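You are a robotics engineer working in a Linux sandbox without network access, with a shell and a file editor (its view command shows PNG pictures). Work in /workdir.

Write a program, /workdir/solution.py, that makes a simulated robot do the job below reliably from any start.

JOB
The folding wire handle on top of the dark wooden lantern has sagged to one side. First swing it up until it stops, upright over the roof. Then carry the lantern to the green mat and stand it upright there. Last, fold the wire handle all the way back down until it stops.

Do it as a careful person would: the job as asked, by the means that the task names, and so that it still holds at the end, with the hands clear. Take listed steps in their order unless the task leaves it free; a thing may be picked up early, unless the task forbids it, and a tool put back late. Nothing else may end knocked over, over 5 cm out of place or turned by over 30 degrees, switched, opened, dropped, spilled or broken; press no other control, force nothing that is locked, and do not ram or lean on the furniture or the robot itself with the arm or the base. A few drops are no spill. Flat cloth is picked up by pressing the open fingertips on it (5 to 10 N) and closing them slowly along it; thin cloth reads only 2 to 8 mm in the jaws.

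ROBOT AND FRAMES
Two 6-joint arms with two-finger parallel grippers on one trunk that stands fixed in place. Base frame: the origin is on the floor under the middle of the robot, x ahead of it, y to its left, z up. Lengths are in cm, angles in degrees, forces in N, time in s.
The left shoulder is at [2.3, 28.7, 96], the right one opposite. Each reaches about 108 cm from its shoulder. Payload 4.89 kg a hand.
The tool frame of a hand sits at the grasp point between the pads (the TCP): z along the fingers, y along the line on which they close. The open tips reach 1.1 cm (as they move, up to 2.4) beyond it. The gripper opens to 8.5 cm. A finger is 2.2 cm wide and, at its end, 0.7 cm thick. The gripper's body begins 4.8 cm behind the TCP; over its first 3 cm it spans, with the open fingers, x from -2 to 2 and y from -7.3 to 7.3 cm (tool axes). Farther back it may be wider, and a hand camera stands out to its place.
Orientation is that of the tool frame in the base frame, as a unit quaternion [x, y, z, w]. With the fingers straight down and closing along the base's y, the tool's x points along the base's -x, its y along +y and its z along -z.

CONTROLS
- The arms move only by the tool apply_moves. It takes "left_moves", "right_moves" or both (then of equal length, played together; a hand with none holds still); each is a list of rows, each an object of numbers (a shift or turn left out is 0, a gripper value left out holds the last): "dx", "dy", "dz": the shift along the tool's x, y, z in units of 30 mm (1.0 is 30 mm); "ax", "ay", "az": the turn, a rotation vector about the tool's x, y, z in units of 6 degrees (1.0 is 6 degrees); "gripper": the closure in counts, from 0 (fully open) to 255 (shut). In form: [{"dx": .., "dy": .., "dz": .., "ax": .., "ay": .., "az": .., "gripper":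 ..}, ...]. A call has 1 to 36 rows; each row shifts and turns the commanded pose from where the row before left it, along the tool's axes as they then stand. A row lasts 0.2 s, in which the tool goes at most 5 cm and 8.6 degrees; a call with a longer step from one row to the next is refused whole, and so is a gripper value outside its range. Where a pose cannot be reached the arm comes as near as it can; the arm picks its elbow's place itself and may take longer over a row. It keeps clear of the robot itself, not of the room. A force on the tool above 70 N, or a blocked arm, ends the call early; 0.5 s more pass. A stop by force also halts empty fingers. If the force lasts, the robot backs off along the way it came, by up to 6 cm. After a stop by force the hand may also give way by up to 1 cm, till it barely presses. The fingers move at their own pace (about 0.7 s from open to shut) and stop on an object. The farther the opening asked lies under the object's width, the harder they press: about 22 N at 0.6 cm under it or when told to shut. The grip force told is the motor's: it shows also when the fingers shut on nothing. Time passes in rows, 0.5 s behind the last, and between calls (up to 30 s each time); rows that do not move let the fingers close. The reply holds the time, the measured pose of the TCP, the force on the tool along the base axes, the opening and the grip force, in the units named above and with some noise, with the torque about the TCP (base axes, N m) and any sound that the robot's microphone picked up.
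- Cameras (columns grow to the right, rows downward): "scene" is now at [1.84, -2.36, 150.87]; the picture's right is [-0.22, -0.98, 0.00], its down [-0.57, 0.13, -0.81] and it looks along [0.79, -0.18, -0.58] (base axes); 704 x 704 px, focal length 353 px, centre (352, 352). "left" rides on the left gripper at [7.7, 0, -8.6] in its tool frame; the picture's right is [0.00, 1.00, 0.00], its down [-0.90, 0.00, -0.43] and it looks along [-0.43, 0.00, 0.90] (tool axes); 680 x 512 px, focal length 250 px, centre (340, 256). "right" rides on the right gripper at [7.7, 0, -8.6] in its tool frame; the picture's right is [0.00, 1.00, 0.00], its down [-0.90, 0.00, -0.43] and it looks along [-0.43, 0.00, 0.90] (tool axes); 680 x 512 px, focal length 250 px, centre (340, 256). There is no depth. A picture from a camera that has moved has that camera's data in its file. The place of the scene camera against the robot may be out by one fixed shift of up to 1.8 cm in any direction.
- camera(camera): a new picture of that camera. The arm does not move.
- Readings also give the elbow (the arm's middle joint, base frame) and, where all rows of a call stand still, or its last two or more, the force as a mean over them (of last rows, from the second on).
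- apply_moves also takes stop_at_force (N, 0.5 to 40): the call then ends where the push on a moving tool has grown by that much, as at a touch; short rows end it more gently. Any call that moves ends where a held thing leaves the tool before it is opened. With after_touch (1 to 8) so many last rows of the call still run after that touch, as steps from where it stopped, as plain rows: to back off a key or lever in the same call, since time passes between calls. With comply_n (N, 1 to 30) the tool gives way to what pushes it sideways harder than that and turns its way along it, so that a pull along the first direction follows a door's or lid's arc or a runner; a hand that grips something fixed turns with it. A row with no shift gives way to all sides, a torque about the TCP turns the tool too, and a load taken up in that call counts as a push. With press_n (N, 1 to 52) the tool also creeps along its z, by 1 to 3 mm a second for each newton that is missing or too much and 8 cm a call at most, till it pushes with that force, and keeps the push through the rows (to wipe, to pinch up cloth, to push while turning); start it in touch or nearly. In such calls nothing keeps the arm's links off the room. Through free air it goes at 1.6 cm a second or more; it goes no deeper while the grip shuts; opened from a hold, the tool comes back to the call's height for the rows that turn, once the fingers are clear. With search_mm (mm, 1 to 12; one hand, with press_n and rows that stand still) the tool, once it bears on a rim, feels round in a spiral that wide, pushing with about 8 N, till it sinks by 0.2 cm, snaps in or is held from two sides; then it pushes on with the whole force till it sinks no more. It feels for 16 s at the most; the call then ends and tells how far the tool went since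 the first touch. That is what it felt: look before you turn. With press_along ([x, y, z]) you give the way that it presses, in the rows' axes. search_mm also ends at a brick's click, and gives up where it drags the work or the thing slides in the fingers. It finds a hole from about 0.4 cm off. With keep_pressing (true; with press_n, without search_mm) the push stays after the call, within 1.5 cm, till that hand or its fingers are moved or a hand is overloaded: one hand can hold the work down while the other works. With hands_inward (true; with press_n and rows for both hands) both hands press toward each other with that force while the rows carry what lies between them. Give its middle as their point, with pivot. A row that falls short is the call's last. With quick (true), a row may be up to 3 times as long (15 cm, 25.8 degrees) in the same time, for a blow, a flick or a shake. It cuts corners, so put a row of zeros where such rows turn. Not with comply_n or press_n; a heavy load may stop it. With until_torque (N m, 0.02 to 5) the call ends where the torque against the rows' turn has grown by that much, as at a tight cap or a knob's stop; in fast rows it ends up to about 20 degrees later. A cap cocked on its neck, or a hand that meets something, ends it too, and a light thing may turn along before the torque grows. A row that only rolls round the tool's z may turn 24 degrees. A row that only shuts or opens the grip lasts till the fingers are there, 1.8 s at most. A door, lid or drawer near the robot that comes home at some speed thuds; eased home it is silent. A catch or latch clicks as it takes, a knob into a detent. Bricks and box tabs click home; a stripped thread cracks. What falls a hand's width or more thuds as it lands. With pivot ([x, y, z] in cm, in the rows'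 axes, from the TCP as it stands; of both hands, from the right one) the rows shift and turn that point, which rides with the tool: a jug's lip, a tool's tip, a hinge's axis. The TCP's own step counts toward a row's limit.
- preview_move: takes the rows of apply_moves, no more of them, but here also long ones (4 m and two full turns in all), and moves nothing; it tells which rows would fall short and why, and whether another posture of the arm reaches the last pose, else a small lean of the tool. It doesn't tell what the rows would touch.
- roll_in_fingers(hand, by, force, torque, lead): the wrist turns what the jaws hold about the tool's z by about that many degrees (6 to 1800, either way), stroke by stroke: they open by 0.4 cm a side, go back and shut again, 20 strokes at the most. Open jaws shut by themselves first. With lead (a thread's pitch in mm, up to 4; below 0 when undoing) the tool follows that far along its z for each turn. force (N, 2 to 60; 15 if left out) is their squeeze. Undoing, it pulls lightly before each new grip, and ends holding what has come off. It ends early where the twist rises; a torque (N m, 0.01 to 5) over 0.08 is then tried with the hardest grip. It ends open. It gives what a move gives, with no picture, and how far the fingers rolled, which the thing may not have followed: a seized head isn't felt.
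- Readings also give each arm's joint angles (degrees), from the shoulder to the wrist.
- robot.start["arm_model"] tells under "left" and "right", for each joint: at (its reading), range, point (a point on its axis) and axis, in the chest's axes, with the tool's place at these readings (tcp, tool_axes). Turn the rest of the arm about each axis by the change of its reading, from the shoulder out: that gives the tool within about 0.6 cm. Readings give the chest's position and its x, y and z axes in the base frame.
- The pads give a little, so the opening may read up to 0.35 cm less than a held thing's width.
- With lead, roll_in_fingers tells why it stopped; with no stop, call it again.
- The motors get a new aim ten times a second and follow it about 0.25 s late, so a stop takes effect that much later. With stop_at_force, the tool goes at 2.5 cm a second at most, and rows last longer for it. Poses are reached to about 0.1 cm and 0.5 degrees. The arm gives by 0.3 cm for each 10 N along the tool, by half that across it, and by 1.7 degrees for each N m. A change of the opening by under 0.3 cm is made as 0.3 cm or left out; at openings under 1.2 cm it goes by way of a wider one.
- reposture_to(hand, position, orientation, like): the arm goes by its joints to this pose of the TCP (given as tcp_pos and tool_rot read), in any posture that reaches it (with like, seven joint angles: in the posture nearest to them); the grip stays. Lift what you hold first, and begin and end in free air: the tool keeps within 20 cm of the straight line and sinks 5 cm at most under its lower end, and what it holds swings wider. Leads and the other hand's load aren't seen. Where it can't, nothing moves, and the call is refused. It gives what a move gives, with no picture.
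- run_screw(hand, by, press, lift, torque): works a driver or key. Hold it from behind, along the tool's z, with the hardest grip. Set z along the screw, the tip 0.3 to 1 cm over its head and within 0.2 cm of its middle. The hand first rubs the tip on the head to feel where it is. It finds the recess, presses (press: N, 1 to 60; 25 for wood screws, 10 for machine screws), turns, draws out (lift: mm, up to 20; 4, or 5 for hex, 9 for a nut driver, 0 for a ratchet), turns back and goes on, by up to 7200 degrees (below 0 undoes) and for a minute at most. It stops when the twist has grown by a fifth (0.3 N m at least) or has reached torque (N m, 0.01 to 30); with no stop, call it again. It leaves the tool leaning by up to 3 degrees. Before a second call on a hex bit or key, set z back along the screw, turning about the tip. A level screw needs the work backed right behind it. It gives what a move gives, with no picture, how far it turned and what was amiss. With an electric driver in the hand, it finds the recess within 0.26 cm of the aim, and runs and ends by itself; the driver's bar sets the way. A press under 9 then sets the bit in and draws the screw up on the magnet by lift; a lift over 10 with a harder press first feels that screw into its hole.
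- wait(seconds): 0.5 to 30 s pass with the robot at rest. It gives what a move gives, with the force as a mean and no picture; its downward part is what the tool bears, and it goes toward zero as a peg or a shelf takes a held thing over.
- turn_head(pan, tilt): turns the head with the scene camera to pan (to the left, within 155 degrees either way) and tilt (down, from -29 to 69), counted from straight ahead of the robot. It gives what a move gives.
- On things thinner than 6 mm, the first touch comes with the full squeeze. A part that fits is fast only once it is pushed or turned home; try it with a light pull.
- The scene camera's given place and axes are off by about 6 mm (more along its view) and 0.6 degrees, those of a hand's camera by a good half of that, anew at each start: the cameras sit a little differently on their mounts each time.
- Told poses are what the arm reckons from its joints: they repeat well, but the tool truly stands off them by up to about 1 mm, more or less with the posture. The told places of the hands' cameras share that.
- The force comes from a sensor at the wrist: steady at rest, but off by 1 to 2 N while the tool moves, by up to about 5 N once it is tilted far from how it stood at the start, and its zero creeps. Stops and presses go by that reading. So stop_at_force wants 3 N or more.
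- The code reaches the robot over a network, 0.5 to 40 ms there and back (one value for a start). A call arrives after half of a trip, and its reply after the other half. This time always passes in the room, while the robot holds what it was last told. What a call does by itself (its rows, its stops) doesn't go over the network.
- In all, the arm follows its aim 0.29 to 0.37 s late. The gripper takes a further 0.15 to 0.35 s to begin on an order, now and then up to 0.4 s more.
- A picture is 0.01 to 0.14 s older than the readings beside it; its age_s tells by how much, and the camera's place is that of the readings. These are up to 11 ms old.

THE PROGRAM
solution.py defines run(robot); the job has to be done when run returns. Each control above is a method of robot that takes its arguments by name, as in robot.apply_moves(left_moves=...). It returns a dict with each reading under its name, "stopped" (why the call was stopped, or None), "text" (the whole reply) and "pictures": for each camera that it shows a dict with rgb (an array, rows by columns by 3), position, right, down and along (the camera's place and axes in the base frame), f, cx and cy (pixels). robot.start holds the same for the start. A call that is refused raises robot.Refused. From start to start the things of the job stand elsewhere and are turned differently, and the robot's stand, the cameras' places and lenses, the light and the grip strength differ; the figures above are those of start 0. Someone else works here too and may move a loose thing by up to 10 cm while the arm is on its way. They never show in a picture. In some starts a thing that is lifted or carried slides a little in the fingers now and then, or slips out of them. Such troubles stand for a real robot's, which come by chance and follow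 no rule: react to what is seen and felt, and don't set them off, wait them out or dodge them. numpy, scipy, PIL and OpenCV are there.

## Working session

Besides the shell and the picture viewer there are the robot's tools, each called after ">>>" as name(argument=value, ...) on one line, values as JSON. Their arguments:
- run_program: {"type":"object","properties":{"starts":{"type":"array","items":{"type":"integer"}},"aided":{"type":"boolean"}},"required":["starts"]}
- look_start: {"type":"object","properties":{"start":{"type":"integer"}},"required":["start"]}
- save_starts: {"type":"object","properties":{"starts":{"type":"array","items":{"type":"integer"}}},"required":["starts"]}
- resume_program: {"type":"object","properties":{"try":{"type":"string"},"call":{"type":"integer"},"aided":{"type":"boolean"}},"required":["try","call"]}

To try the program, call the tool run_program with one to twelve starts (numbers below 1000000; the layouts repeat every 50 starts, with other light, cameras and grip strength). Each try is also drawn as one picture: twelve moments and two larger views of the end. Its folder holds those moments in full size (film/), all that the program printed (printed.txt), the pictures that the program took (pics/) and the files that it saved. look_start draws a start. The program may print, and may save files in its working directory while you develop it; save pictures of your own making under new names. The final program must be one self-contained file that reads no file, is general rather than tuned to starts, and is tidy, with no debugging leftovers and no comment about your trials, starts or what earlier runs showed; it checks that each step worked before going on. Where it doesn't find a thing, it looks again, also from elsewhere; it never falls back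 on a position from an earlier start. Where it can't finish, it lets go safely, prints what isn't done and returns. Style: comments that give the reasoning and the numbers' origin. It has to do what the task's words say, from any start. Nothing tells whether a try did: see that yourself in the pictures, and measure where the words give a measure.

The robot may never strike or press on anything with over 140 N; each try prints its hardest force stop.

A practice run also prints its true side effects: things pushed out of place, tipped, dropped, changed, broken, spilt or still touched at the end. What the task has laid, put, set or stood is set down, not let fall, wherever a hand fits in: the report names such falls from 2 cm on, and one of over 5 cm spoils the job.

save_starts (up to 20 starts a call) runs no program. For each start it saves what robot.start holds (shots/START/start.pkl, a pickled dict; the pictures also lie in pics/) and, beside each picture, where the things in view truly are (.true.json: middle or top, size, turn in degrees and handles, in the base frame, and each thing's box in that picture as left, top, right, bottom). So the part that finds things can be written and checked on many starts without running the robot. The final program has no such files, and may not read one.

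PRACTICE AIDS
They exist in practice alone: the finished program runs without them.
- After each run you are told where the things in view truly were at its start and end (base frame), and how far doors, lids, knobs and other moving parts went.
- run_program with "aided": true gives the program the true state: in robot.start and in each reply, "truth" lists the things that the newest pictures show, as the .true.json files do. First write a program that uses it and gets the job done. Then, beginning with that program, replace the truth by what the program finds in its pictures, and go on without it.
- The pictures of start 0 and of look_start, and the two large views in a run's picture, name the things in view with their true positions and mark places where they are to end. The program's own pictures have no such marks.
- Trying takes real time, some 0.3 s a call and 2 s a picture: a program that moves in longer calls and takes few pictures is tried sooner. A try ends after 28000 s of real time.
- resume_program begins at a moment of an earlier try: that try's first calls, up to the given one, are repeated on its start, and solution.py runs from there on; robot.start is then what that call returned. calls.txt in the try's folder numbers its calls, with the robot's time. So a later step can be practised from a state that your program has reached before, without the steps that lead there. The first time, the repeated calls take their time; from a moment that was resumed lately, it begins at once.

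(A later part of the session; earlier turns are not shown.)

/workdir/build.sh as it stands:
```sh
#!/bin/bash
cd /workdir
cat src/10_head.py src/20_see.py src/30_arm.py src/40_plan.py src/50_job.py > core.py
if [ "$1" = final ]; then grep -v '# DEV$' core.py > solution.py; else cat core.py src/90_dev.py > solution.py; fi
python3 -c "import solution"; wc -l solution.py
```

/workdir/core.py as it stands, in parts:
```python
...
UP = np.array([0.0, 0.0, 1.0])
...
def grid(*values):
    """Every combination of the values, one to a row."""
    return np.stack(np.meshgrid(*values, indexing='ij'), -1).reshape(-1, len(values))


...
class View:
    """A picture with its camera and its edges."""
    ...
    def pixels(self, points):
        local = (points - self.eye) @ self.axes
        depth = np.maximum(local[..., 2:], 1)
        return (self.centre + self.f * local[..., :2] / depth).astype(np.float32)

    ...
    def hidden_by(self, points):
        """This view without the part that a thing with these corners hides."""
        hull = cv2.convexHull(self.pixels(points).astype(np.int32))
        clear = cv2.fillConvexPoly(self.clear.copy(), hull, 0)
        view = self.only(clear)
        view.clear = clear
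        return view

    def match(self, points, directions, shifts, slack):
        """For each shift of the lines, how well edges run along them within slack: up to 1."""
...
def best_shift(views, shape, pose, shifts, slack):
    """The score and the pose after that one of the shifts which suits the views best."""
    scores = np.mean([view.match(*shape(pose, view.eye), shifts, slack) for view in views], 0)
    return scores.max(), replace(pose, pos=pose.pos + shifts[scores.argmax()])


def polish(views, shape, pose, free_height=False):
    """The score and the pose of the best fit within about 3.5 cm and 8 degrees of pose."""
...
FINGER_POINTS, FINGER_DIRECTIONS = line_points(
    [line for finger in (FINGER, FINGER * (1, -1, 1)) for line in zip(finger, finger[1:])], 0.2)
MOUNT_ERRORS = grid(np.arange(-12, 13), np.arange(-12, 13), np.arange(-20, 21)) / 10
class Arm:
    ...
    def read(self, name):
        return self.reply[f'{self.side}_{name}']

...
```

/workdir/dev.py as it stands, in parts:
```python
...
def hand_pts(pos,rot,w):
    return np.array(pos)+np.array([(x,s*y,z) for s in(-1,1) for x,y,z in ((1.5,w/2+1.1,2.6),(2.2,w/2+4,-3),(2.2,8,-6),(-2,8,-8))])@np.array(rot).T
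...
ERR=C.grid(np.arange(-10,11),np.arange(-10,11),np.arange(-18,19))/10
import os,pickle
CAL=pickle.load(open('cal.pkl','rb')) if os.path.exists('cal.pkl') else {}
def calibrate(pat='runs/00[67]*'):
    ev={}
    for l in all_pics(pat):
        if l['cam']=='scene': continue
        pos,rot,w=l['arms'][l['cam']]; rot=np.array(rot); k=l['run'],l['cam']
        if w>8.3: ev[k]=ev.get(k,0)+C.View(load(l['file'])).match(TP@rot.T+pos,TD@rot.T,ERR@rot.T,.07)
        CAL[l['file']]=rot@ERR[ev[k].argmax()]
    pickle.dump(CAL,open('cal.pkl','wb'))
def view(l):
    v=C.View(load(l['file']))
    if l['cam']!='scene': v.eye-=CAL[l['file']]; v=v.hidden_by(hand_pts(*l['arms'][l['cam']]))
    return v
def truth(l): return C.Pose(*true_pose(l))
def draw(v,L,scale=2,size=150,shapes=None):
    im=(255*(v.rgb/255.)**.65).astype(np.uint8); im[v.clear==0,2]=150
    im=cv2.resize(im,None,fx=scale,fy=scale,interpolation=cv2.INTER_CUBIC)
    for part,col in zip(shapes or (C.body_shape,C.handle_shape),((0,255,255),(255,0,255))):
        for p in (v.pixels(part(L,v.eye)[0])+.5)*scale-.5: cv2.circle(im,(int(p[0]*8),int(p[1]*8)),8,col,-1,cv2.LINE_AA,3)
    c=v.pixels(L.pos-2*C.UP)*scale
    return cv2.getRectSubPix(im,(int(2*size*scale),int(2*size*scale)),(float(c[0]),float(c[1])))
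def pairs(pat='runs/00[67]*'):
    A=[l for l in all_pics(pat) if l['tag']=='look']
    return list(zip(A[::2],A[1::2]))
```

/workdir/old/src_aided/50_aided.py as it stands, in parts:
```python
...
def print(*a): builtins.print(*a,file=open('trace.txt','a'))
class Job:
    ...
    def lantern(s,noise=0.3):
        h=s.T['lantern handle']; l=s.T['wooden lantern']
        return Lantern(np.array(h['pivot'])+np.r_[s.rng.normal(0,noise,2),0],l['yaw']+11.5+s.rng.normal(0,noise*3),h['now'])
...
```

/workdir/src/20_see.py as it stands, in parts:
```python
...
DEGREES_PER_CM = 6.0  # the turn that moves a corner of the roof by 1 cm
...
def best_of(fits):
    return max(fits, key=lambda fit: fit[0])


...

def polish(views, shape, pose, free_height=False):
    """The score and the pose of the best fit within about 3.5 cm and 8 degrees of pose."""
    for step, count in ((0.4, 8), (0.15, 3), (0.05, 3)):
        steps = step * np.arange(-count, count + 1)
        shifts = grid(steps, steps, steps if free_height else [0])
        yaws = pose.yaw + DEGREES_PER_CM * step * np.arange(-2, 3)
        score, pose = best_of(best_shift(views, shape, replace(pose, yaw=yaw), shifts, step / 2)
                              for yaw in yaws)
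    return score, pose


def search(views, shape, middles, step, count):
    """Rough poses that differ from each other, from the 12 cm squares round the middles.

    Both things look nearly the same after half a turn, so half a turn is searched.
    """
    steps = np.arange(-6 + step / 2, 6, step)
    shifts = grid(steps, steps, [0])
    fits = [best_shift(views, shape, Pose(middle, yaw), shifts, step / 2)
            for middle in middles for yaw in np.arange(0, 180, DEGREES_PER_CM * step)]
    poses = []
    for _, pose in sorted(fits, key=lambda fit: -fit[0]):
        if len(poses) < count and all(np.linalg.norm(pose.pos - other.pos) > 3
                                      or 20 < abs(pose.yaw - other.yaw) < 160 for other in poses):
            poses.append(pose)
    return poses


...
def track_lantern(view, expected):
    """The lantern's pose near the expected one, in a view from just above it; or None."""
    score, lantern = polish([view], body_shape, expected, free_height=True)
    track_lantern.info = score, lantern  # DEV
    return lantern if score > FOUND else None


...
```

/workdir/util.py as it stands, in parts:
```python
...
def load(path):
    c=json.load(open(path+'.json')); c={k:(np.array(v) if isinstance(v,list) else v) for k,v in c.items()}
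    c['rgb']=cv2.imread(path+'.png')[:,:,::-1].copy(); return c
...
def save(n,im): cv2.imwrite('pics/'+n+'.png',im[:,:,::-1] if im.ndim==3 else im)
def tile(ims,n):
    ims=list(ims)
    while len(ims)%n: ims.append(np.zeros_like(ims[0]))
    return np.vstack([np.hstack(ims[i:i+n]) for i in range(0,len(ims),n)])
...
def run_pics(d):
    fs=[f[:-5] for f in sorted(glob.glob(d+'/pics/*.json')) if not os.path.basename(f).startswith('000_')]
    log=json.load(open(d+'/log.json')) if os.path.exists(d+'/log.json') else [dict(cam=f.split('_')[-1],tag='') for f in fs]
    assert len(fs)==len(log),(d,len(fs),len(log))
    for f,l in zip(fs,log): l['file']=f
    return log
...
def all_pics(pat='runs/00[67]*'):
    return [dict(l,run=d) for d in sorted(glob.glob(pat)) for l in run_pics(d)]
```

>>> run_program(starts=[50,51,54,55,56,57,58,59,61,64,66,69], aided=true)

```text
start 50: the program ran to its end; ended at 197 s after 108 calls; force stops 0; side effects: none; picture: runs/009_start50/film.png
truly, at the start (base frame, cm): lantern handle middle [82.0, -5.2, 93.4], turned to 88.0 degrees (shut 0.0, open 88.0); wooden lantern middle [81.7, 1.7, 85.6], turned -96.0 degrees; table mat top [83.0, -25.0, 75.6], turned -90.0 degrees
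truly, at the end (base frame, cm): lantern handle middle [84.2, -32.0, 94.0], turned to 88.0 degrees (shut 0.0, open 88.0); wooden lantern middle [83.9, -25.1, 86.2], turned -96.0 degrees; table mat top [83.0, -25.0, 75.6], turned -90.0 degrees
truly, parts that move: lantern handle turns from 0 (shut) to 88 (open) degrees: 88 at the start, -0.8 to 88 on the way, 88 at the end; lantern door turns from 0 (shut) to 120 (open) degrees: 19 at the start, 19 to 19.3 on the way, 19.3 at the end; lantern hook turns from 0 (shut) to 175 (open) degrees: 160 at the start, 160 to 160 on the way, 160 at the end; left table drawer slides from 0 (shut) to 320 (open) mm: 0 at the start, 0 to 0 on the way, 0 at the end; lighter trigger slides from 0 (shut) to 9 (open) mm: -0 at the start, -0 to -0 on the way, -0 at the end; mousse jar lid turns from 0 (shut) to 215 (open) degrees: 196.1 at the start, 196.1 to 196.1 on the way, 196.1 at the end; right table drawer slides from 0 (shut) to 320 (open) mm: 0 at the start, 0 to 0 on the way, 0 at the end

start 51: the program ran to its end; ended at 356 s after 211 calls; force stops 0; side effects: none; picture: runs/009_start51/film.png
truly, at the start (base frame, cm): lantern handle middle [79.8, 34.5, 93.4], turned to 88.0 degrees (shut 0.0, open 88.0); wooden lantern middle [81.1, 27.7, 85.6], turned 93.0 degrees; table mat top [80.6, -17.4, 75.6], turned 92.0 degrees
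truly, at the end (base frame, cm): lantern handle middle [78.6, -9.8, 94.0], turned to 88.0 degrees (shut 0.0, open 88.0); wooden lantern middle [79.8, -16.7, 86.2], turned 92.0 degrees; table mat top [80.6, -17.4, 75.6], turned 92.0 degrees
truly, parts that move: lantern handle turns from 0 (shut) to 88 (open) degrees: 88 at the start, -20.6 to 88 on the way, 88 at the end; lantern door turns from 0 (shut) to 120 (open) degrees: 19 at the start, 18.9 to 20.4 on the way, 20.4 at the end; lantern hook turns from 0 (shut) to 175 (open) degrees: 160 at the start, 160 to 160.1 on the way, 160.1 at the end; mousse jar lid turns from 0 (shut) to 215 (open) degrees: 196.1 at the start, 196.1 to 196.1 on the way, 196.1 at the end; lighter trigger slides from 0 (shut) to 9 (open) mm: -0 at the start, -0 to -0 on the way, -0 at the end; left table drawer slides from 0 (shut) to 320 (open) mm: 0 at the start, 0 to 0 on the way, 0 at the end

start 54: the program ran to its end; ended at 213 s after 126 calls; force stops 0; side effects: none; picture: runs/009_start54/film.png
truly, at the start (base frame, cm): lantern handle middle [93.9, 21.5, 93.4], turned to 88.0 degrees (shut 0.0, open 88.0); wooden lantern middle [91.8, 28.2, 85.6], turned -80.0 degrees; table mat top [83.0, -20.0, 75.6], turned -90.0 degrees
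truly, at the end (base frame, cm): lantern handle middle [86.2, -26.8, 94.0], turned to 88.0 degrees (shut 0.0, open 88.0); wooden lantern middle [83.8, -20.2, 86.2], turned -78.0 degrees; table mat top [83.0, -20.0, 75.6], turned -90.0 degrees
truly, parts that move: lantern handle turns from 0 (shut) to 88 (open) degrees: 88 at the start, -7.3 to 88 on the way, 88 at the end; lantern hook turns from 0 (shut) to 175 (open) degrees: 160 at the start, 160 to 160.1 on the way, 160.1 at the end; lantern door turns from 0 (shut) to 120 (open) degrees: 19 at the start, 19 to 19.2 on the way, 19.1 at the end; mousse jar lid turns from 0 (shut) to 215 (open) degrees: 196.1 at the start, 196.1 to 196.1 on the way, 196.1 at the end; lighter trigger slides from 0 (shut) to 9 (open) mm: -0 at the start, -0 to -0 on the way, -0 at the end; left table drawer slides from 0 (shut) to 320 (open) mm: 0 at the start, 0 to 0 on the way, 0 at the end

start 55: the program ran to its end; ended at 189 s after 110 calls; force stops 0; side effects: none; picture: runs/009_start55/film.png
truly, at the start (base frame, cm): lantern handle middle [74.5, 24.5, 93.4], turned to 88.0 degrees (shut 0.0, open 88.0); wooden lantern middle [76.3, 17.7, 85.6], turned 97.0 degrees; table mat top [74.9, -14.7, 75.6], turned 83.0 degrees
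truly, at the end (base frame, cm): lantern handle middle [73.0, -7.3, 94.0], turned to 88.0 degrees (shut 0.0, open 88.0); wooden lantern middle [74.8, -14.1, 86.2], turned 97.0 degrees
truly, parts that move: lantern handle turns from 0 (shut) to 88 (open) degrees: 88 at the start, -0.4 to 88 on the way, 88 at the end; lantern door turns from 0 (shut) to 120 (open) degrees: 19 at the start, 18.9 to 19.1 on the way, 18.9 at the end; lantern hook turns from 0 (shut) to 175 (open) degrees: 160 at the start, 160 to 160.1 on the way, 160.1 at the end; mousse jar lid turns from 0 (shut) to 215 (open) degrees: 196.1 at the start, 196.1 to 196.1 on the way, 196.1 at the end; lighter trigger slides from 0 (shut) to 9 (open) mm: -0 at the start, -0 to -0 on the way, -0 at the end; left table drawer slides from 0 (shut) to 320 (open) mm: 0 at the start, 0 to 0 on the way, 0 at the end

start 56: the program ran to its end; ended at 193 s after 114 calls; force stops 0; side effects: none; picture: runs/009_start56/film.png
truly, at the start (base frame, cm): lantern handle middle [83.2, 11.3, 93.4], turned to 88.0 degrees (shut 0.0, open 88.0); wooden lantern middle [86.9, 17.2, 85.6], turned -130.0 degrees; table mat top [83.0, -25.0, 75.6], turned -90.0 degrees
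truly, at the end (base frame, cm): lantern handle middle [79.1, -30.9, 94.0], turned to 88.0 degrees (shut 0.0, open 88.0); wooden lantern middle [83.1, -25.2, 86.2], turned -133.0 degrees; table mat top [83.0, -25.0, 75.6], turned -90.0 degrees
truly, parts that move: lantern handle turns from 0 (shut) to 88 (open) degrees: 88 at the start, -3 to 88 on the way, 88 at the end; lantern door turns from 0 (shut) to 120 (open) degrees: 19 at the start, 19 to 19.6 on the way, 19.4 at the end; mousse jar lid turns from 0 (shut) to 215 (open) degrees: 196.1 at the start, 196.1 to 196.1 on the way, 196.1 at the end; lantern hook turns from 0 (shut) to 175 (open) degrees: 160 at the start, 160 to 160.1 on the way, 160.1 at the end; left table drawer slides from 0 (shut) to 320 (open) mm: 0 at the start, 0 to 0 on the way, 0 at the end; lighter trigger slides from 0 (shut) to 9 (open) mm: -0 at the start, -0 to -0 on the way, -0 at the end; right table drawer slides from 0 (shut) to 320 (open) mm: 0 at the start, 0 to 0 on the way, 0 at the end

start 57: the program ran to its end; ended at 207 s after 116 calls; force stops 0; side effects: none; picture: runs/009_start57/film.png
truly, at the start (base frame, cm): lantern handle middle [68.2, 18.6, 93.4], turned to 88.0 degrees (shut 0.0, open 88.0); wooden lantern middle [73.1, 23.6, 85.6], turned -143.0 degrees; table mat top [78.0, -15.0, 75.6], turned -90.0 degrees
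truly, at the end (base frame, cm): lantern handle middle [73.5, -20.4, 94.0], turned to 88.0 degrees (shut 0.0, open 88.0); wooden lantern middle [78.2, -15.3, 86.2], turned -141.0 degrees; table mat top [78.0, -15.0, 75.6], turned -90.0 degrees
truly, parts that move: lantern handle turns from 0 (shut) to 88 (open) degrees: 88 at the start, -1.5 to 88 on the way, 88 at the end; lantern door turns from 0 (shut) to 120 (open) degrees: 19 at the start, 19 to 19.3 on the way, 19.3 at the end; mousse jar lid turns from 0 (shut) to 215 (open) degrees: 196.1 at the start, 196.1 to 196.1 on the way, 196.1 at the end; lantern hook turns from 0 (shut) to 175 (open) degrees: 160 at the start, 160 to 160 on the way, 160 at the end; left table drawer slides from 0 (shut) to 320 (open) mm: 0 at the start, 0 to 0 on the way, 0 at the end; lighter trigger slides from 0 (shut) to 9 (open) mm: -0 at the start, -0 to -0 on the way, -0 at the end

start 58: the program ran to its end; ended at 196 s after 118 calls; force stops 0; side effects: none; picture: runs/009_start58/film.png
truly, at the start (base frame, cm): lantern handle middle [85.5, 33.9, 93.4], turned to 88.0 degrees (shut 0.0, open 88.0); wooden lantern middle [80.9, 28.6, 85.6], turned 41.0 degrees; table mat top [83.0, -15.0, 75.6], turned -90.0 degrees
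truly, at the end (base frame, cm): lantern handle middle [87.3, -9.0, 94.0], turned to 88.0 degrees (shut 0.0, open 88.0); wooden lantern middle [82.5, -14.0, 86.2], turned 38.0 degrees
truly, parts that move: lantern handle turns from 0 (shut) to 88 (open) degrees: 88 at the start, -1.8 to 88 on the way, 88 at the end; lantern door turns from 0 (shut) to 120 (open) degrees: 19 at the start, 19 to 19.1 on the way, 19.1 at the end; lantern hook turns from 0 (shut) to 175 (open) degrees: 160 at the start, 160 to 160.1 on the way, 160.1 at the end; mousse jar lid turns from 0 (shut) to 215 (open) degrees: 196.1 at the start, 196.1 to 196.1 on the way, 196.1 at the end; mousse jar clasp turns from 0 (shut) to 140 (open) degrees: 139.5 at the start, 139.5 to 139.5 on the way, 139.5 at the end; lighter trigger slides from 0 (shut) to 9 (open) mm: -0 at the start, -0 to -0 on the way, -0 at the end; left table drawer slides from 0 (shut) to 320 (open) mm: 0 at the start, 0 to 0 on the way, 0 at the end

start 59: the program ran to its end; ended at 203 s after 118 calls; force stops 0; side effects: none; picture: runs/009_start59/film.png
truly, at the start (base frame, cm): lantern handle middle [83.2, 7.2, 93.4], turned to 88.0 degrees (shut 0.0, open 88.0); wooden lantern middle [77.9, 11.7, 85.6], turned -49.0 degrees; table mat top [78.0, -20.0, 75.6], turned -90.0 degrees
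truly, at the end (base frame, cm): lantern handle middle [83.6, -23.7, 94.0], turned to 88.0 degrees (shut 0.0, open 88.0); wooden lantern middle [78.4, -19.0, 86.2], turned -50.0 degrees; table mat top [78.0, -20.0, 75.6], turned -90.0 degrees
truly, parts that move: lantern handle turns from 0 (shut) to 88 (open) degrees: 88 at the start, -4.9 to 88 on the way, 88 at the end; lantern hook turns from 0 (shut) to 175 (open) degrees: 160 at the start, 160 to 160 on the way, 160 at the end; lantern door turns from 0 (shut) to 120 (open) degrees: 19 at the start, 18.9 to 19 on the way, 18.9 at the end; lighter trigger slides from 0 (shut) to 9 (open) mm: -0 at the start, -0 to -0 on the way, -0 at the end; left table drawer slides from 0 (shut) to 320 (open) mm: 0 at the start, 0 to 0 on the way, 0 at the end; mousse jar lid turns from 0 (shut) to 215 (open) degrees: 196.1 at the start, 196.1 to 196.1 on the way, 196.1 at the end

start 61: the program ran to its end; ended at 205 s after 120 calls; force stops 0; side effects: none; picture: runs/009_start61/film.png
truly, at the start (base frame, cm): lantern handle middle [74.9, 29.4, 93.4], turned to 88.0 degrees (shut 0.0, open 88.0); wooden lantern middle [76.3, 22.6, 85.6], turned 93.0 degrees; table mat top [74.1, -24.1, 75.6], turned -94.0 degrees
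truly, at the end (base frame, cm): lantern handle middle [72.4, -16.8, 94.0], turned to 88.0 degrees (shut 0.0, open 88.0); wooden lantern middle [73.8, -23.7, 86.2], turned 93.0 degrees; table mat top [74.1, -24.1, 75.6], turned -94.0 degrees
truly, parts that move: lantern handle turns from 0 (shut) to 88 (open) degrees: 88 at the start, -2.8 to 88 on the way, 88 at the end; lantern door turns from 0 (shut) to 120 (open) degrees: 19 at the start, 19 to 19.1 on the way, 19 at the end; lantern hook turns from 0 (shut) to 175 (open) degrees: 160 at the start, 160 to 160 on the way, 160 at the end; mousse jar lid turns from 0 (shut) to 215 (open) degrees: 196.1 at the start, 196.1 to 196.1 on the way, 196.1 at the end; lighter trigger slides from 0 (shut) to 9 (open) mm: -0 at the start, -0 to -0 on the way, -0 at the end; left table drawer slides from 0 (shut) to 320 (open) mm: 0 at the start, 0 to 0 on the way, 0 at the end

start 64: the program ran to its end; ended at 196 s after 112 calls; force stops 0; side effects: none; picture: runs/009_start64/film.png
truly, at the start (base frame, cm): lantern handle middle [88.3, 24.3, 93.4], turned to 88.0 degrees (shut 0.0, open 88.0); wooden lantern middle [81.3, 24.9, 85.6], turned -13.0 degrees; table mat top [81.1, -10.7, 75.6], turned -87.0 degrees
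truly, at the end (base frame, cm): lantern handle middle [88.6, -10.7, 94.0], turned to 88.0 degrees (shut 0.0, open 88.0); wooden lantern middle [81.6, -9.9, 86.2], turned -15.0 degrees; table mat top [81.1, -10.7, 75.6], turned -87.0 degrees
truly, parts that move: lantern handle turns from 0 (shut) to 88 (open) degrees: 88 at the start, -11.1 to 88 on the way, 88 at the end; lantern hook turns from 0 (shut) to 175 (open) degrees: 160 at the start, 160 to 160 on the way, 160 at the end; lantern door turns from 0 (shut) to 120 (open) degrees: 19 at the start, 19 to 19.2 on the way, 19.2 at the end; mousse jar lid turns from 0 (shut) to 215 (open) degrees: 196.1 at the start, 196.1 to 196.1 on the way, 196.1 at the end; lighter trigger slides from 0 (shut) to 9 (open) mm: -0 at the start, -0 to -0 on the way, -0 at the end; left table drawer slides from 0 (shut) to 320 (open) mm: 0 at the start, 0 to 0 on the way, 0 at the end

start 66: the program ran to its end; ended at 197 s after 112 calls; force stops 0; side effects: none; picture: runs/009_start66/film.png
truly, at the start (base frame, cm): lantern handle middle [71.5, 4.8, 93.4], turned to 88.0 degrees (shut 0.0, open 88.0); wooden lantern middle [78.5, 4.5, 85.6], turned 169.0 degrees; table mat top [81.4, -24.5, 75.6], turned -90.0 degrees
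truly, at the end (base frame, cm): lantern handle middle [73.8, -24.6, 94.0], turned to 88.0 degrees (shut 0.0, open 88.0); wooden lantern middle [80.8, -24.8, 86.2], turned 170.0 degrees; table mat top [81.4, -24.5, 75.6], turned -90.0 degrees
truly, parts that move: lantern handle turns from 0 (shut) to 88 (open) degrees: 88 at the start, 0.3 to 88 on the way, 88 at the end; lantern door turns from 0 (shut) to 120 (open) degrees: 19 at the start, 19 to 19.1 on the way, 19.1 at the end; mousse jar lid turns from 0 (shut) to 215 (open) degrees: 196.1 at the start, 196.1 to 196.1 on the way, 196.1 at the end; left table drawer slides from 0 (shut) to 320 (open) mm: 0 at the start, 0 to 0 on the way, 0 at the end; lighter trigger slides from 0 (shut) to 9 (open) mm: -0 at the start, -0 to -0 on the way, -0 at the end; lantern hook turns from 0 (shut) to 175 (open) degrees: 160 at the start, 160 to 160 on the way, 160 at the end

start 69: the program ran to its end; ended at 327 s after 166 calls; force stops 0; side effects: none; picture: runs/009_start69/film.png
truly, at the start (base frame, cm): lantern handle middle [77.5, 8.9, 93.4], turned to 88.0 degrees (shut 0.0, open 88.0); wooden lantern middle [77.7, 15.9, 85.6], turned -100.0 degrees; table mat top [83.0, -20.0, 75.6], turned -90.0 degrees
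truly, at the end (base frame, cm): lantern handle middle [84.1, -26.8, 94.0], turned to 88.0 degrees (shut 0.0, open 88.0); wooden lantern middle [84.2, -19.8, 86.2], turned -99.0 degrees; table mat top [83.0, -20.0, 75.6], turned -90.0 degrees
truly, parts that move: lantern handle turns from 0 (shut) to 88 (open) degrees: 88 at the start, -0.4 to 88 on the way, 88 at the end; lantern door turns from 0 (shut) to 120 (open) degrees: 19 at the start, 19 to 19.5 on the way, 19.5 at the end; lantern hook turns from 0 (shut) to 175 (open) degrees: 160 at the start, 160 to 160 on the way, 160 at the end; mousse jar lid turns from 0 (shut) to 215 (open) degrees: 196.1 at the start, 196.1 to 196.1 on the way, 196.1 at the end; left table drawer slides from 0 (shut) to 320 (open) mm: 0 at the start, 0 to 0 on the way, 0 at the end; lighter trigger slides from 0 (shut) to 9 (open) mm: -0 at the start, -0 to -0 on the way, -0 at the end; right table drawer slides from 0 (shut) to 320 (open) mm: 0 at the start, 0 to 0 on the way, 0 at the end
```

```bash
cd /workdir; python3 summ.py 009; for s in 51 69; do echo == $s; grep -v feel runs/009_start$s/trace.txt | grep -B3 -A2 "bear (False\|take_handle (False\|plan_carry" | grep -v "fit_mat\|fit_lantern ('" | sed 's/ mat \[.*//' | cut -c1-170; done; grep -h "(None" runs/00[89]_*/trace.txt | cut -c1-170
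```

```text
009_start50 hSCS wire 0.63 body 0.54 track 0.58 mat 0.66 Fmax 7 -0.4 4.0 88.0 
009_start51 hSC!bSC#!bSCS wire 0.62 body 0.57 track 0.57 mat 0.70 Fmax 7 -2.6 7.2 0.4 -20.6 -0.0 -6.3 88.0 
009_start54 hSC?lS wire 0.56 body 0.57 track 0.61 mat 0.58 Fmax 8 -2.0 -6.7 88.0 
009_start55 hSCS wire 0.67 body 0.55 track 0.62 mat 0.87 Fmax 7 -0.4 6.4 88.0 
009_start56 hSCS wire 0.68 body 0.62 track 0.58 mat 0.72 Fmax 6 -1.5 3.9 88.0 
009_start57 hSCS wire 0.63 body 0.54 track 0.60 mat 0.87 Fmax 7 -0.3 -1.1 88.0 
009_start58 hSCS wire 0.56 body 0.52 track 0.61 mat 0.77 Fmax 7 -0.1 -1.5 88.0 
009_start59 hSC?lS wire 0.54 body 0.60 track 0.59 mat 0.55 Fmax 8 -3.1 -4.4 88.0 
009_start61 hSCS wire 0.63 body 0.58 track 0.67 mat 0.69 Fmax 6 -2.8 3.9 88.0 
009_start64 hSCS wire 0.61 body 0.54 track 0.62 mat 0.85 Fmax 7 -1.7 -11.0 88.0 
009_start66 hSCS wire 0.69 body 0.64 track 0.58 mat 0.66 Fmax 7 0.3 4.1 88.0 
009_start69 hSC!tC!tC!tC!tC!tC?lS wire 0.61 body 0.56 track 0.59 mat 0.75 Fmax 6 -0.0 3.7 88.0 
== 51
53 let_go  | [81.3, 28.3, 93.1] yaw 104 a -2.6 tilt 0
58 plan_carry ('left', 30.0, -15.0, 0.0, 0.6376827547786817, array([ 80.15, -17.28,  95.55])) | [81.3, 28.3, 93.1] yaw 104 a -2.6 tilt 0
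66 track_lantern ('[81.2  28.25 93.25] yaw 103.2 a -3.0', 0.83, True) | [81.3, 28.3, 93.1] yaw 104 a -2.6 tilt 0
74 take_handle (True, 0.47) | [81.3, 28.3, 93.2] yaw 104 a -3.0 tilt 0
--
86 track_lantern ('[80.18 16.09 95.56] yaw 103.8 a -3.0', 0.75, True) | [80.2, 16.1, 95.6] yaw 104 a 7.9 tilt 1
88 track_lantern ('[80.08 12.3  95.53] yaw 103.8 a -3.0', 0.73, True) | [80.1, 12.3, 95.6] yaw 104 a 8.0 tilt 1
91 track_lantern ('[80.56  8.45 93.59] yaw 103.2 a -3.0', 0.57, True) | [80.4, 8.1, 95.1] yaw 103 a 8.8 tilt 1
91 bear (False, 0.45) | [80.4, 8.1, 95.1] yaw 103 a 8.8 tilt 1
119 let_go  | [80.4, 8.4, 93.1] yaw 103 a 7.2 tilt 0
--
148 let_go  | [80.4, 8.4, 93.1] yaw 103 a 0.4 tilt 0
153 plan_carry ('right', -10.0, -20.0, 0.0, 0.3136886892359452, array([ 80.19, -17.26,  95.55])) | [80.4, 8.4, 93.1] yaw 103 a 0.4 tilt 0
167 track_lantern ('[80.31  8.45 93.24] yaw 104.1 a 1.0', 0.66, True) | [80.4, 8.4, 93.1] yaw 103 a 0.4 tilt 0
174 take_handle (True, 0.35) | [80.4, 8.4, 93.1] yaw 103 a 1.2 tilt 0
--
176 track_lantern ('[80.12  9.57 95.48] yaw 103.8 a 1.0', 0.62, True) | [80.2, 9.6, 95.4] yaw 103 a -3.3 tilt 1
178 track_lantern ('[80.22  8.47 95.49] yaw 103.8 a 1.0', 0.62, True) | [80.2, 8.5, 95.5] yaw 103 a -3.1 tilt 1
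   STOP stopped in row 7 (right hand): the force on the tool changed by as much as was asked; the commanded  | [79.9, 8.1, 93.1] yaw 102 a -15.5 tilt 0
180 bear (False, 0.4) | [79.9, 8.1, 93.1] yaw 102 a -15.5 tilt 0
187 let_go  | [79.9, 8.1, 93.1] yaw 102 a -20.6 tilt 0
--
224 let_go  | [80.0, 8.0, 93.1] yaw 103 a -0.0 tilt 0
228 plan_carry ('right', -10.0, -20.0, 0.0, 0.2986607033487153, array([ 80.18, -17.26,  95.55])) | [80.0, 8.0, 93.1] yaw 103 a -0.0 tilt 0
242 track_lantern ('[79.89  8.08 93.23] yaw 103.8 a 0.0', 0.65, True) | [80.0, 8.0, 93.1] yaw 103 a -0.0 tilt 0
250 take_handle (True, 0.35) | [80.0, 8.0, 93.1] yaw 103 a 0.4 tilt 0
== 69
54 let_go  | [77.8, 16.0, 93.1] yaw -91 a -0.0 tilt 0
59 plan_carry ('right', 25.0, 15.0, 180.0, 0.47054686466971507, array([ 83.02, -19.56,  95.9 ])) | [77.8, 16.0, 93.1] yaw -91 a -0.0 tilt 0
73 track_lantern ('[77.1  16.15 93.7 ] yaw -90.9 a 0.0', 0.65, True) | [77.8, 16.0, 93.1] yaw -91 a -0.0 tilt 0
74 take_handle (False, 2.96) | [77.8, 16.0, 93.1] yaw -91 a -0.0 tilt 0
84 plan_carry ('right', 25.0, 15.0, 180.0, 0.4759431452483126, array([ 83.07, -19.44,  95.9 ])) | [77.8, 16.0, 93.1] yaw -91 a -0.0 tilt 0
98 track_lantern ('[77.05 16.15 93.8 ] yaw -90.6 a 1.0', 0.64, True) | [77.8, 16.0, 93.1] yaw -91 a -0.0 tilt 0
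99 take_handle (False, 3.04) | [77.8, 16.0, 93.1] yaw -91 a -0.0 tilt 0
109 plan_carry ('right', 25.0, 15.0, 180.0, 0.4743458731503567, array([ 83.03, -19.5 ,  95.9 ])) | [77.8, 16.0, 93.1] yaw -91 a -0.0 tilt 0
123 track_lantern ('[77.1  16.15 93.7 ] yaw -90.9 a 1.0', 0.64, True) | [77.8, 16.0, 93.1] yaw -91 a -0.0 tilt 0
124 take_handle (False, 3.04) | [77.8, 16.0, 93.1] yaw -91 a -0.0 tilt 0
134 plan_carry ('right', 25.0, 15.0, 180.0, 0.47054686466971146, array([ 83.03, -19.45,  95.9 ])) | [77.8, 16.0, 93.1] yaw -91 a -0.0 tilt 0
148 track_lantern ('[77.1  16.15 93.7 ] yaw -90.9 a 0.0', 0.69, True) | [77.8, 16.0, 93.1] yaw -91 a -0.0 tilt 0
149 take_handle (False, 3.0) | [77.8, 16.0, 93.1] yaw -91 a -0.0 tilt 0
160 plan_carry ('right', 25.0, 15.0, 180.0, 0.47054686466970963, array([ 83.01, -19.48,  95.9 ])) | [77.8, 16.0, 93.1] yaw -91 a -0.0 tilt 0
174 track_lantern ('[77.05 16.15 93.75] yaw -90.6 a 0.0', 0.67, True) | [77.8, 16.0, 93.1] yaw -91 a -0.0 tilt 0
175 take_handle (False, 3.04) | [77.8, 16.0, 93.1] yaw -91 a -0.0 tilt 0
185 plan_carry ('right', 25.0, 15.0, 180.0, 0.4708340000266342, array([ 83.  , -19.46,  95.9 ])) | [77.8, 16.0, 93.1] yaw -91 a -0.0 tilt 0
200 track_lantern ('[77.1  16.15 93.7 ] yaw -90.9 a 1.0', 0.69, True) | [77.8, 16.0, 93.1] yaw -91 a -0.0 tilt 0
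207 take_handle (True, 0.4) | [77.7, 16.3, 93.1] yaw -89 a 0.4 tilt 0
141 fit_lantern (None, array([0.2 , 0.34, 0.27], dtype=float32)) | [76.2, -10.0, 93.7] yaw -8 a -9.5 tilt 0 mat [75.9, -10.0, 75.3] candle 0
154 fit_lantern (None, array([0.36, 0.25, 0.36], dtype=float32)) | [83.4, -20.2, 93.7] yaw -67 a -6.7 tilt 0 mat [83.0, -20.0, 75.3] candle 0
146 fit_lantern (None, array([0.16, 0.23, 0.44], dtype=float32)) | [78.0, -19.2, 93.7] yaw -39 a -4.4 tilt 0 mat [78.0, -20.0, 75.3] candle 0
268 fit_lantern (None, array([0.14, 0.36, 0.18], dtype=float32)) | [83.8, -19.6, 93.7] yaw -88 a 3.7 tilt 0 mat [83.0, -20.0, 75.3] candle 0
```

```bash
cd /workdir && export OMP_NUM_THREADS=1 OPENBLAS_NUM_THREADS=1; cat > t14.py <<'E'
from dev import *
from scipy.spatial.transform import Rotation
import re
ims=[]
def toolview(f):
    p=load(f); 
    ax=np.array([p['right'],p['down'],p['along']]).T
    p['position']=np.array([7.7,0,-8.6]); p['right']=np.array([0,1,0.]); p['down']=np.array([-.9026,0,-.4305]); p['along']=np.array([-.4305,0,.9026])
    return C.View(p)
for d in sorted(glob.glob('runs/00[89]*')):
    for cam in('left','right'):
        fs=[f'{d}/pics/000_{cam}']+[l['file'] for l in run_pics(d) if l['cam']==cam and l['arms'][cam][2]>8.4]
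        S=[toolview(f).match(C.FINGER_POINTS,C.FINGER_DIRECTIONS,C.MOUNT_ERRORS,.07) for f in fs[:7]]
        e=C.MOUNT_ERRORS[sum(S).argmax()]; dev_=[np.linalg.norm(C.MOUNT_ERRORS[s.argmax()]-e) for s in S]
        if max(dev_)>.3 or '69' in d: print(d,cam,e,np.array(dev_),np.array([s.max() for s in S]))
        if dev_[0]>.3:
            v=toolview(fs[0]); im=cv2.resize((255*(v.rgb/255.)**.6).astype(np.uint8),None,fx=2,fy=2,interpolation=cv2.INTER_CUBIC)
            for q in (v.pixels(C.FINGER_POINTS+C.MOUNT_ERRORS[S[0].argmax()])+.5)*2-.5: cv2.circle(im,(int(q[0]*8),int(q[1]*8)),6,(0,255,255),-1,cv2.LINE_AA,3)
            ims.append(im[530:880,330:1030])
if ims: save('a',tile(ims[:6],2))
for l in run_pics('runs/009_start69')[:1]: print(l['arms'])
print(open('runs/009_start69/pics/000_right.json').read())
E
python3 t14.py; head -3 runs/009_start69/calls.txt | cut -c1-200
```

```text
runs/009_start51 left [ 0.  -0.4 -1.2] [0.   0.67 0.   0.67 0.   0.   0.  ] [0.72 0.68 0.78 0.68 0.81 0.75 0.83]
runs/009_start69 left [-0.1  0.2  0. ] [0. 0. 0. 0. 0. 0. 0.] [0.71 0.89 0.85 0.9  0.84 0.89 0.86]
runs/009_start69 right [0.  0.1 0. ] [0.  0.  0.1 0.  0.  0.  0.1] [0.77 0.74 0.89 0.86 0.84 0.75 0.88]
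{'left': [[51.99, 41.95, 124.02], [[-0.8128345881952987, -0.3038345781963985, 0.49697533271340166], [-0.35038145803961573, 0.9366069732329445, -0.000459949405565388], [-0.465330813610503, -0.17450480447150818, -0.8677645458999512]], 8.52], 'right': [[51.98, -41.98, 124.06], [[-0.8137334744685916, 0.30461204145214565, 0.49502458194682614], [0.3499940971312057, 0.9367512611129007, -0.001098533887469319], [-0.4640495280706423, 0.17236176781916007, -0.8688782748415729]], 8.52]}
{"position": [29.55, -10.83, 133.77], "right": [-0.0032, 1.0, -0.0004], "down": [0.9022, 0.0031, 0.4312], "along": [0.4312, 0.001, -0.9022], "f": 249.7, "cx": 340.0, "cy": 256.0, "age_s": 0.019}
1 2.5 s apply_moves
2 5.3 s apply_moves
3 6.4 s turn_head
```

View /workdir/pics/a.png

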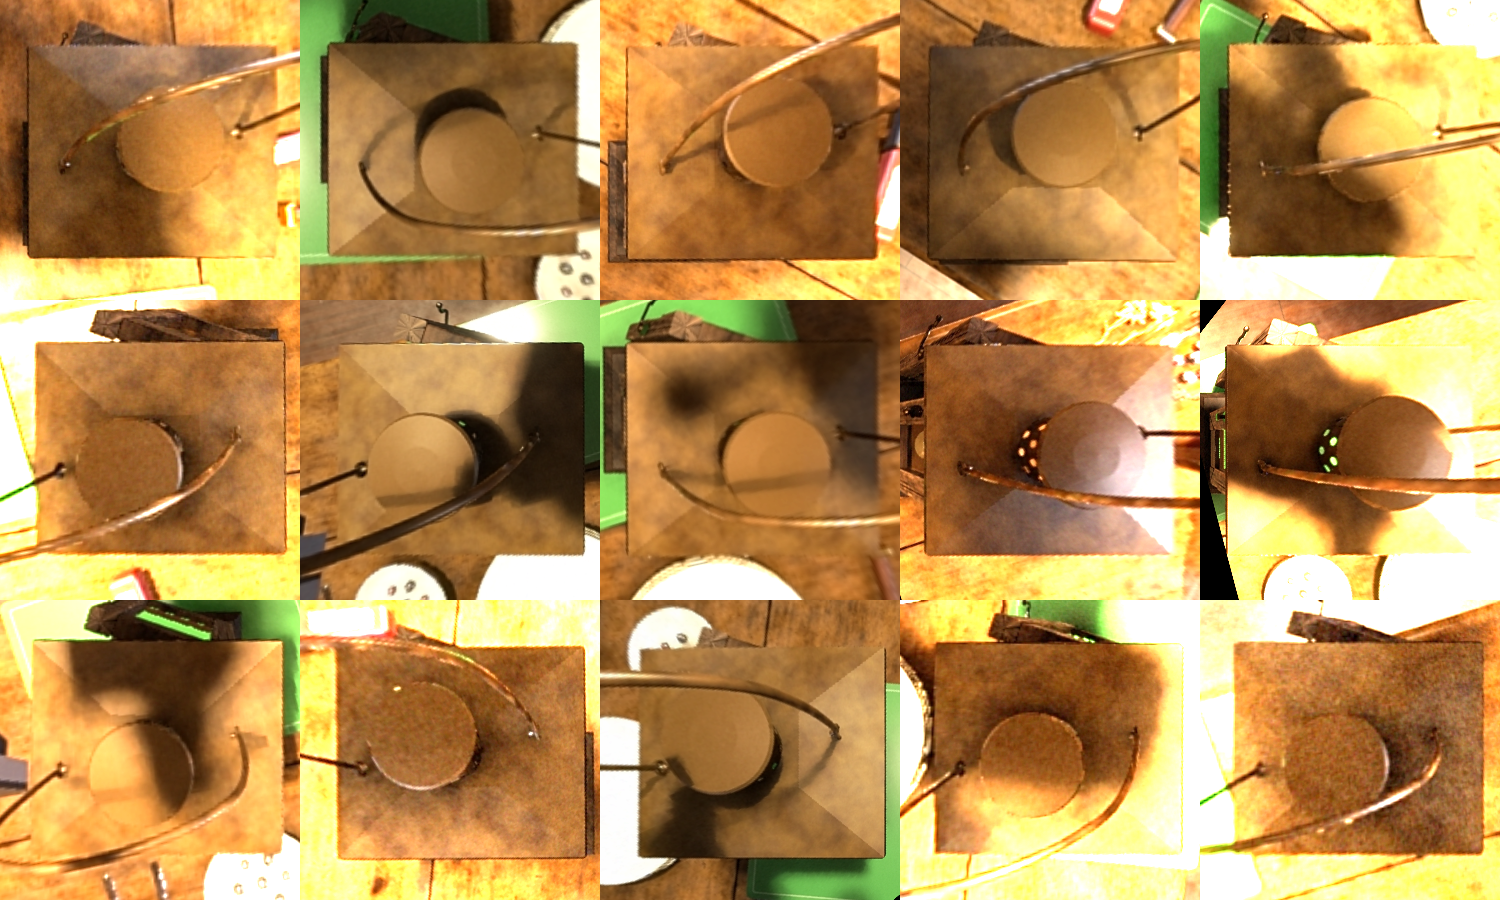

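```bash
cd /workdir && export OMP_NUM_THREADS=1 OPENBLAS_NUM_THREADS=1; python3 - <<'E'
s=open('dev.py').read()
a=s.index('FINGER='); b=s.index('def truth')
s=s[:a]+'''import os,pickle
CAL=pickle.load(open('cal2.pkl','rb')) if os.path.exists('cal2.pkl') else {}
def mount(run,cam):
    if (run,cam) not in CAL:
        S=0
        for l in [l for l in run_pics(run) if l['cam']==cam and l['arms'][cam][2]>8.4][:5]:
            pos,rot,w=l['arms'][cam]; rot=np.array(rot)
            S=S+C.View(load(l['file'])).match(C.FINGER_POINTS@rot.T+pos,C.FINGER_DIRECTIONS@rot.T,C.MOUNT_ERRORS@rot.T,.07)
        CAL[run,cam]=C.MOUNT_ERRORS[S.argmax()].copy(); pickle.dump(CAL,open('cal2.tmp%d'%os.getpid(),'wb')); os.replace('cal2.tmp%d'%os.getpid(),'cal2.pkl')
    return CAL[run,cam]
def view(l):
    v=C.View(load(l['file']))
    if l['cam']!='scene':
        v.eye-=np.array(l['arms'][l['cam']][1])@mount(l['file'].split('/pics')[0],l['cam']); v=v.hidden_by(hand_pts(*l['arms'][l['cam']]))
    return v
'''+s[b:]
open('dev.py','w').write(s)
E
cat > t15.py <<'E'
from dev import *
ims=[];R=[];seen=set()
for l in all_pics('runs/00[89]*'):
    if l['cam']=='scene' or l['tag'] not in('hover','over') or 'lantern handle' not in l['fresh'] or l['arms'][l['cam']][2]>4: continue
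    T=truth(l); v=view(l); s,L=C.polish([v],C.body_shape,T,True); R.append([s,*(L.pos-T.pos)])
    if np.linalg.norm(L.pos-T.pos)>.6:
        s2,L2=C.best_shift([v],C.body_shape,T,C.grid(*[np.arange(-.3,.31,.05)]*3),.025)
        print(l['file'],l['tag'],round(s,2),L.pos-T.pos,'near truth',round(s2,2),L2.pos-T.pos)
        if l['run'] not in seen: seen.add(l['run']); ims+=[cv2.resize(draw(v,X,2,170),(500,500),interpolation=cv2.INTER_AREA) for X in (L,L2)]
print(len(R)); print(np.percentile(R,[0,2,50,98,100],axis=0))
save('b',tile(ims[:6],2))
E
time python3 t15.py
```

```text
runs/008_start12/pics/145_right over 0.52 [-0.45  0.05 -3.55] near truth 0.71 [-0.15  0.2   0.05]
runs/009_start54/pics/071_left over 0.57 [ 0.    0.   -1.15] near truth 0.76 [-0.1 -0.2 -0.1]
runs/009_start54/pics/076_left over 0.59 [-0.05 -0.05 -1.3 ] near truth 0.81 [-0.15 -0.3  -0.05]
runs/009_start54/pics/083_left over 0.62 [ 0.    0.   -1.35] near truth 0.79 [-0.1  -0.25 -0.1 ]
274
[[ 0.44 -0.45 -0.3  -3.55]
 [ 0.49 -0.2  -0.25 -0.28]
 [ 0.68 -0.05  0.    0.  ]
 [ 0.82  0.15  0.2   0.2 ]
 [ 0.87  0.2   0.3   0.3 ]]
real	1m6.909s
user	1m0.474s
sys	0m5.531s
```

View /workdir/pics/b.png

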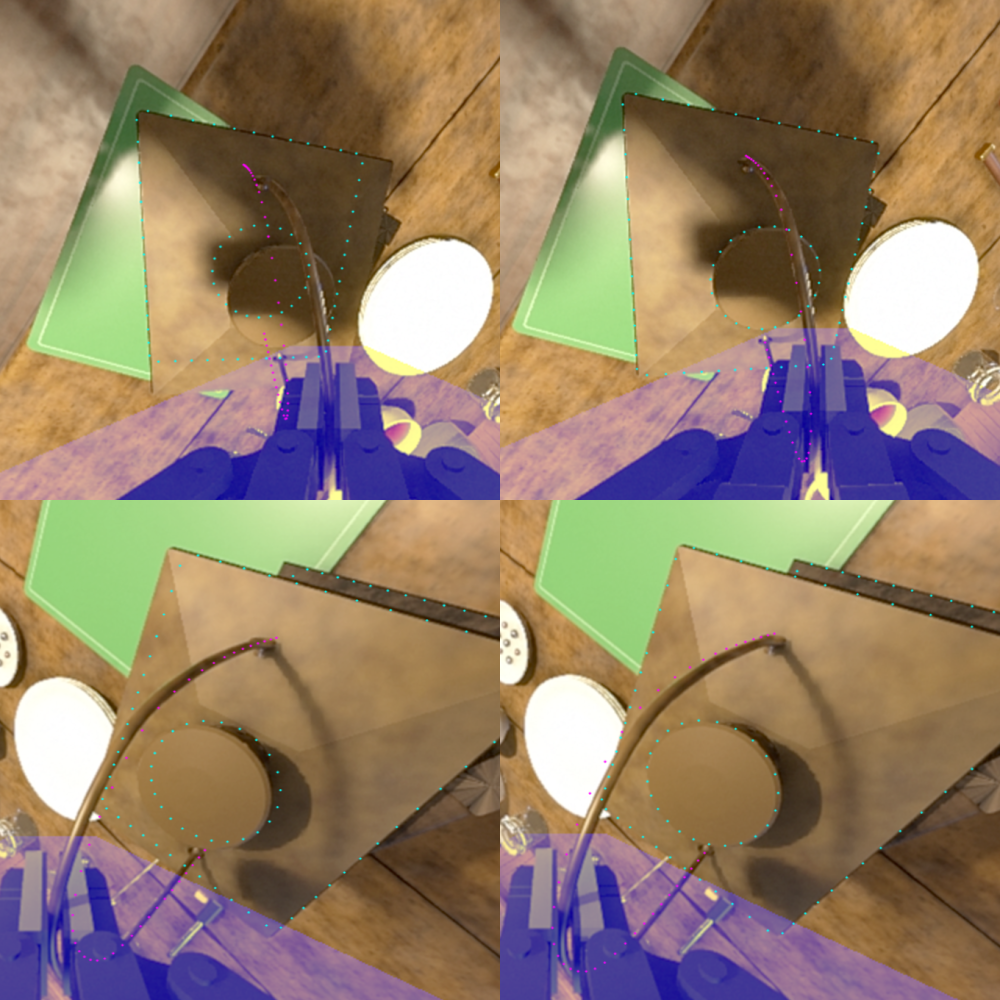

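```bash
cd /workdir && export OMP_NUM_THREADS=1 OPENBLAS_NUM_THREADS=1; python3 - <<'E'
s=open('src/20_see.py').read()
a=s.index('def polish'); b=s.index('def search')
s=s[:a]+'''def polish(views, shape, pose, free_height=False):
    """The score and the pose of the best fit within about 3 cm and 7 degrees of pose.

    The height stays as it is or, if free, within 0.6 cm of it.
    """
    for step, count, with_height in ((0.35, 8, False), (0.15, 3, free_height), (0.05, 3, free_height)):
        steps = step * np.arange(-count, count + 1)
        shifts = grid(steps, steps, steps if with_height else [0])
        yaws = pose.yaw + DEGREES_PER_CM * step * np.arange(-2, 3)
        score, pose = best_of(best_shift(views, shape, replace(pose, yaw=yaw), shifts, step / 2)
                              for yaw in yaws)
    return score, pose


def polish_lantern(views, lantern):
    """As polish, within 3 cm of the height.

    At a wrong height two or three sides of the roof still fit, and only the finest stage tells
    that from the whole roof; so each height is taken through to the end.
    """
    return best_of(polish(views, body_shape, replace(lantern, pos=lantern.pos + rise * UP), True)
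                   for rise in np.arange(-3, 3.1, 0.5))


'''+s[b:]
s=s.replace("polish([view], body_shape, expected, free_height=True)","polish_lantern([view], expected)")
open('src/20_see.py','w').write(s)
E
./build.sh; cat > t16.py <<'E'
from dev import *
rng=np.random.default_rng(1); R=[]
for a,b in pairs('runs/00[89]*')[:0]+[p for r in('008_start10','009_start54','009_start59','009_start69') for p in pairs('runs/'+r)[-3:]]:
    vs=[view(a),view(b)]; T=truth(b)
    for dz in (0,1.9):
        r=C.search(vs,C.body_shape,T.pos+(.3,.4,dz)+C.NEARBY,1,8)
        ok=[np.linalg.norm((p.pos-T.pos)[:2])<3 and abs((p.yaw-T.yaw+90)%180-90)<7 for p in r]
        print(b['file'],dz,ok.index(True) if any(ok) else None)
E
python3 t16.py & 
sed -i 's/s,L=C.polish(\[v\],C.body_shape,T,True)/s,L=C.polish_lantern([v],replace(T,pos=T.pos+np.random.uniform(-1,1,3)*(1.5,1.5,2),yaw=T.yaw+np.random.uniform(-4,4)))/; s/^save.*//' t15.py; time python3 t15.py > o1.txt; wait; cat o1.txt
```

```text
838 solution.py
runs/008_start10/pics/107_right 0 None
runs/008_start10/pics/107_right 1.9 None
runs/008_start10/pics/112_right 0 0
runs/008_start10/pics/112_right 1.9 0
runs/008_start10/pics/139_right 0 1
runs/008_start10/pics/139_right 1.9 3
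runs/009_start54/pics/119_right 0 6
runs/009_start54/pics/119_right 1.9 None
runs/009_start54/pics/124_right 0 0
runs/009_start54/pics/124_right 1.9 None
runs/009_start54/pics/151_right 0 0
runs/009_start54/pics/151_right 1.9 0
runs/009_start59/pics/110_right 0 None
runs/009_start59/pics/110_right 1.9 None
runs/009_start59/pics/115_right 0 0
runs/009_start59/pics/115_right 1.9 1
runs/009_start59/pics/142_right 0 1
runs/009_start59/pics/142_right 1.9 1
runs/009_start69/pics/165_right 0 6
runs/009_start69/pics/165_right 1.9 None
runs/009_start69/pics/170_right 0 0
runs/009_start69/pics/170_right 1.9 0
runs/009_start69/pics/195_right 0 0
runs/009_start69/pics/195_right 1.9 0
274
[[ 0.46 -0.24 -0.32 -0.25]
 [ 0.49 -0.2  -0.27 -0.19]
 [ 0.69 -0.07  0.02  0.  ]
 [ 0.82  0.13  0.2   0.21]
 [ 0.86  0.19  0.32  0.3 ]]
real	1m33.636s
user	1m47.494s
sys	0m1.854s
```

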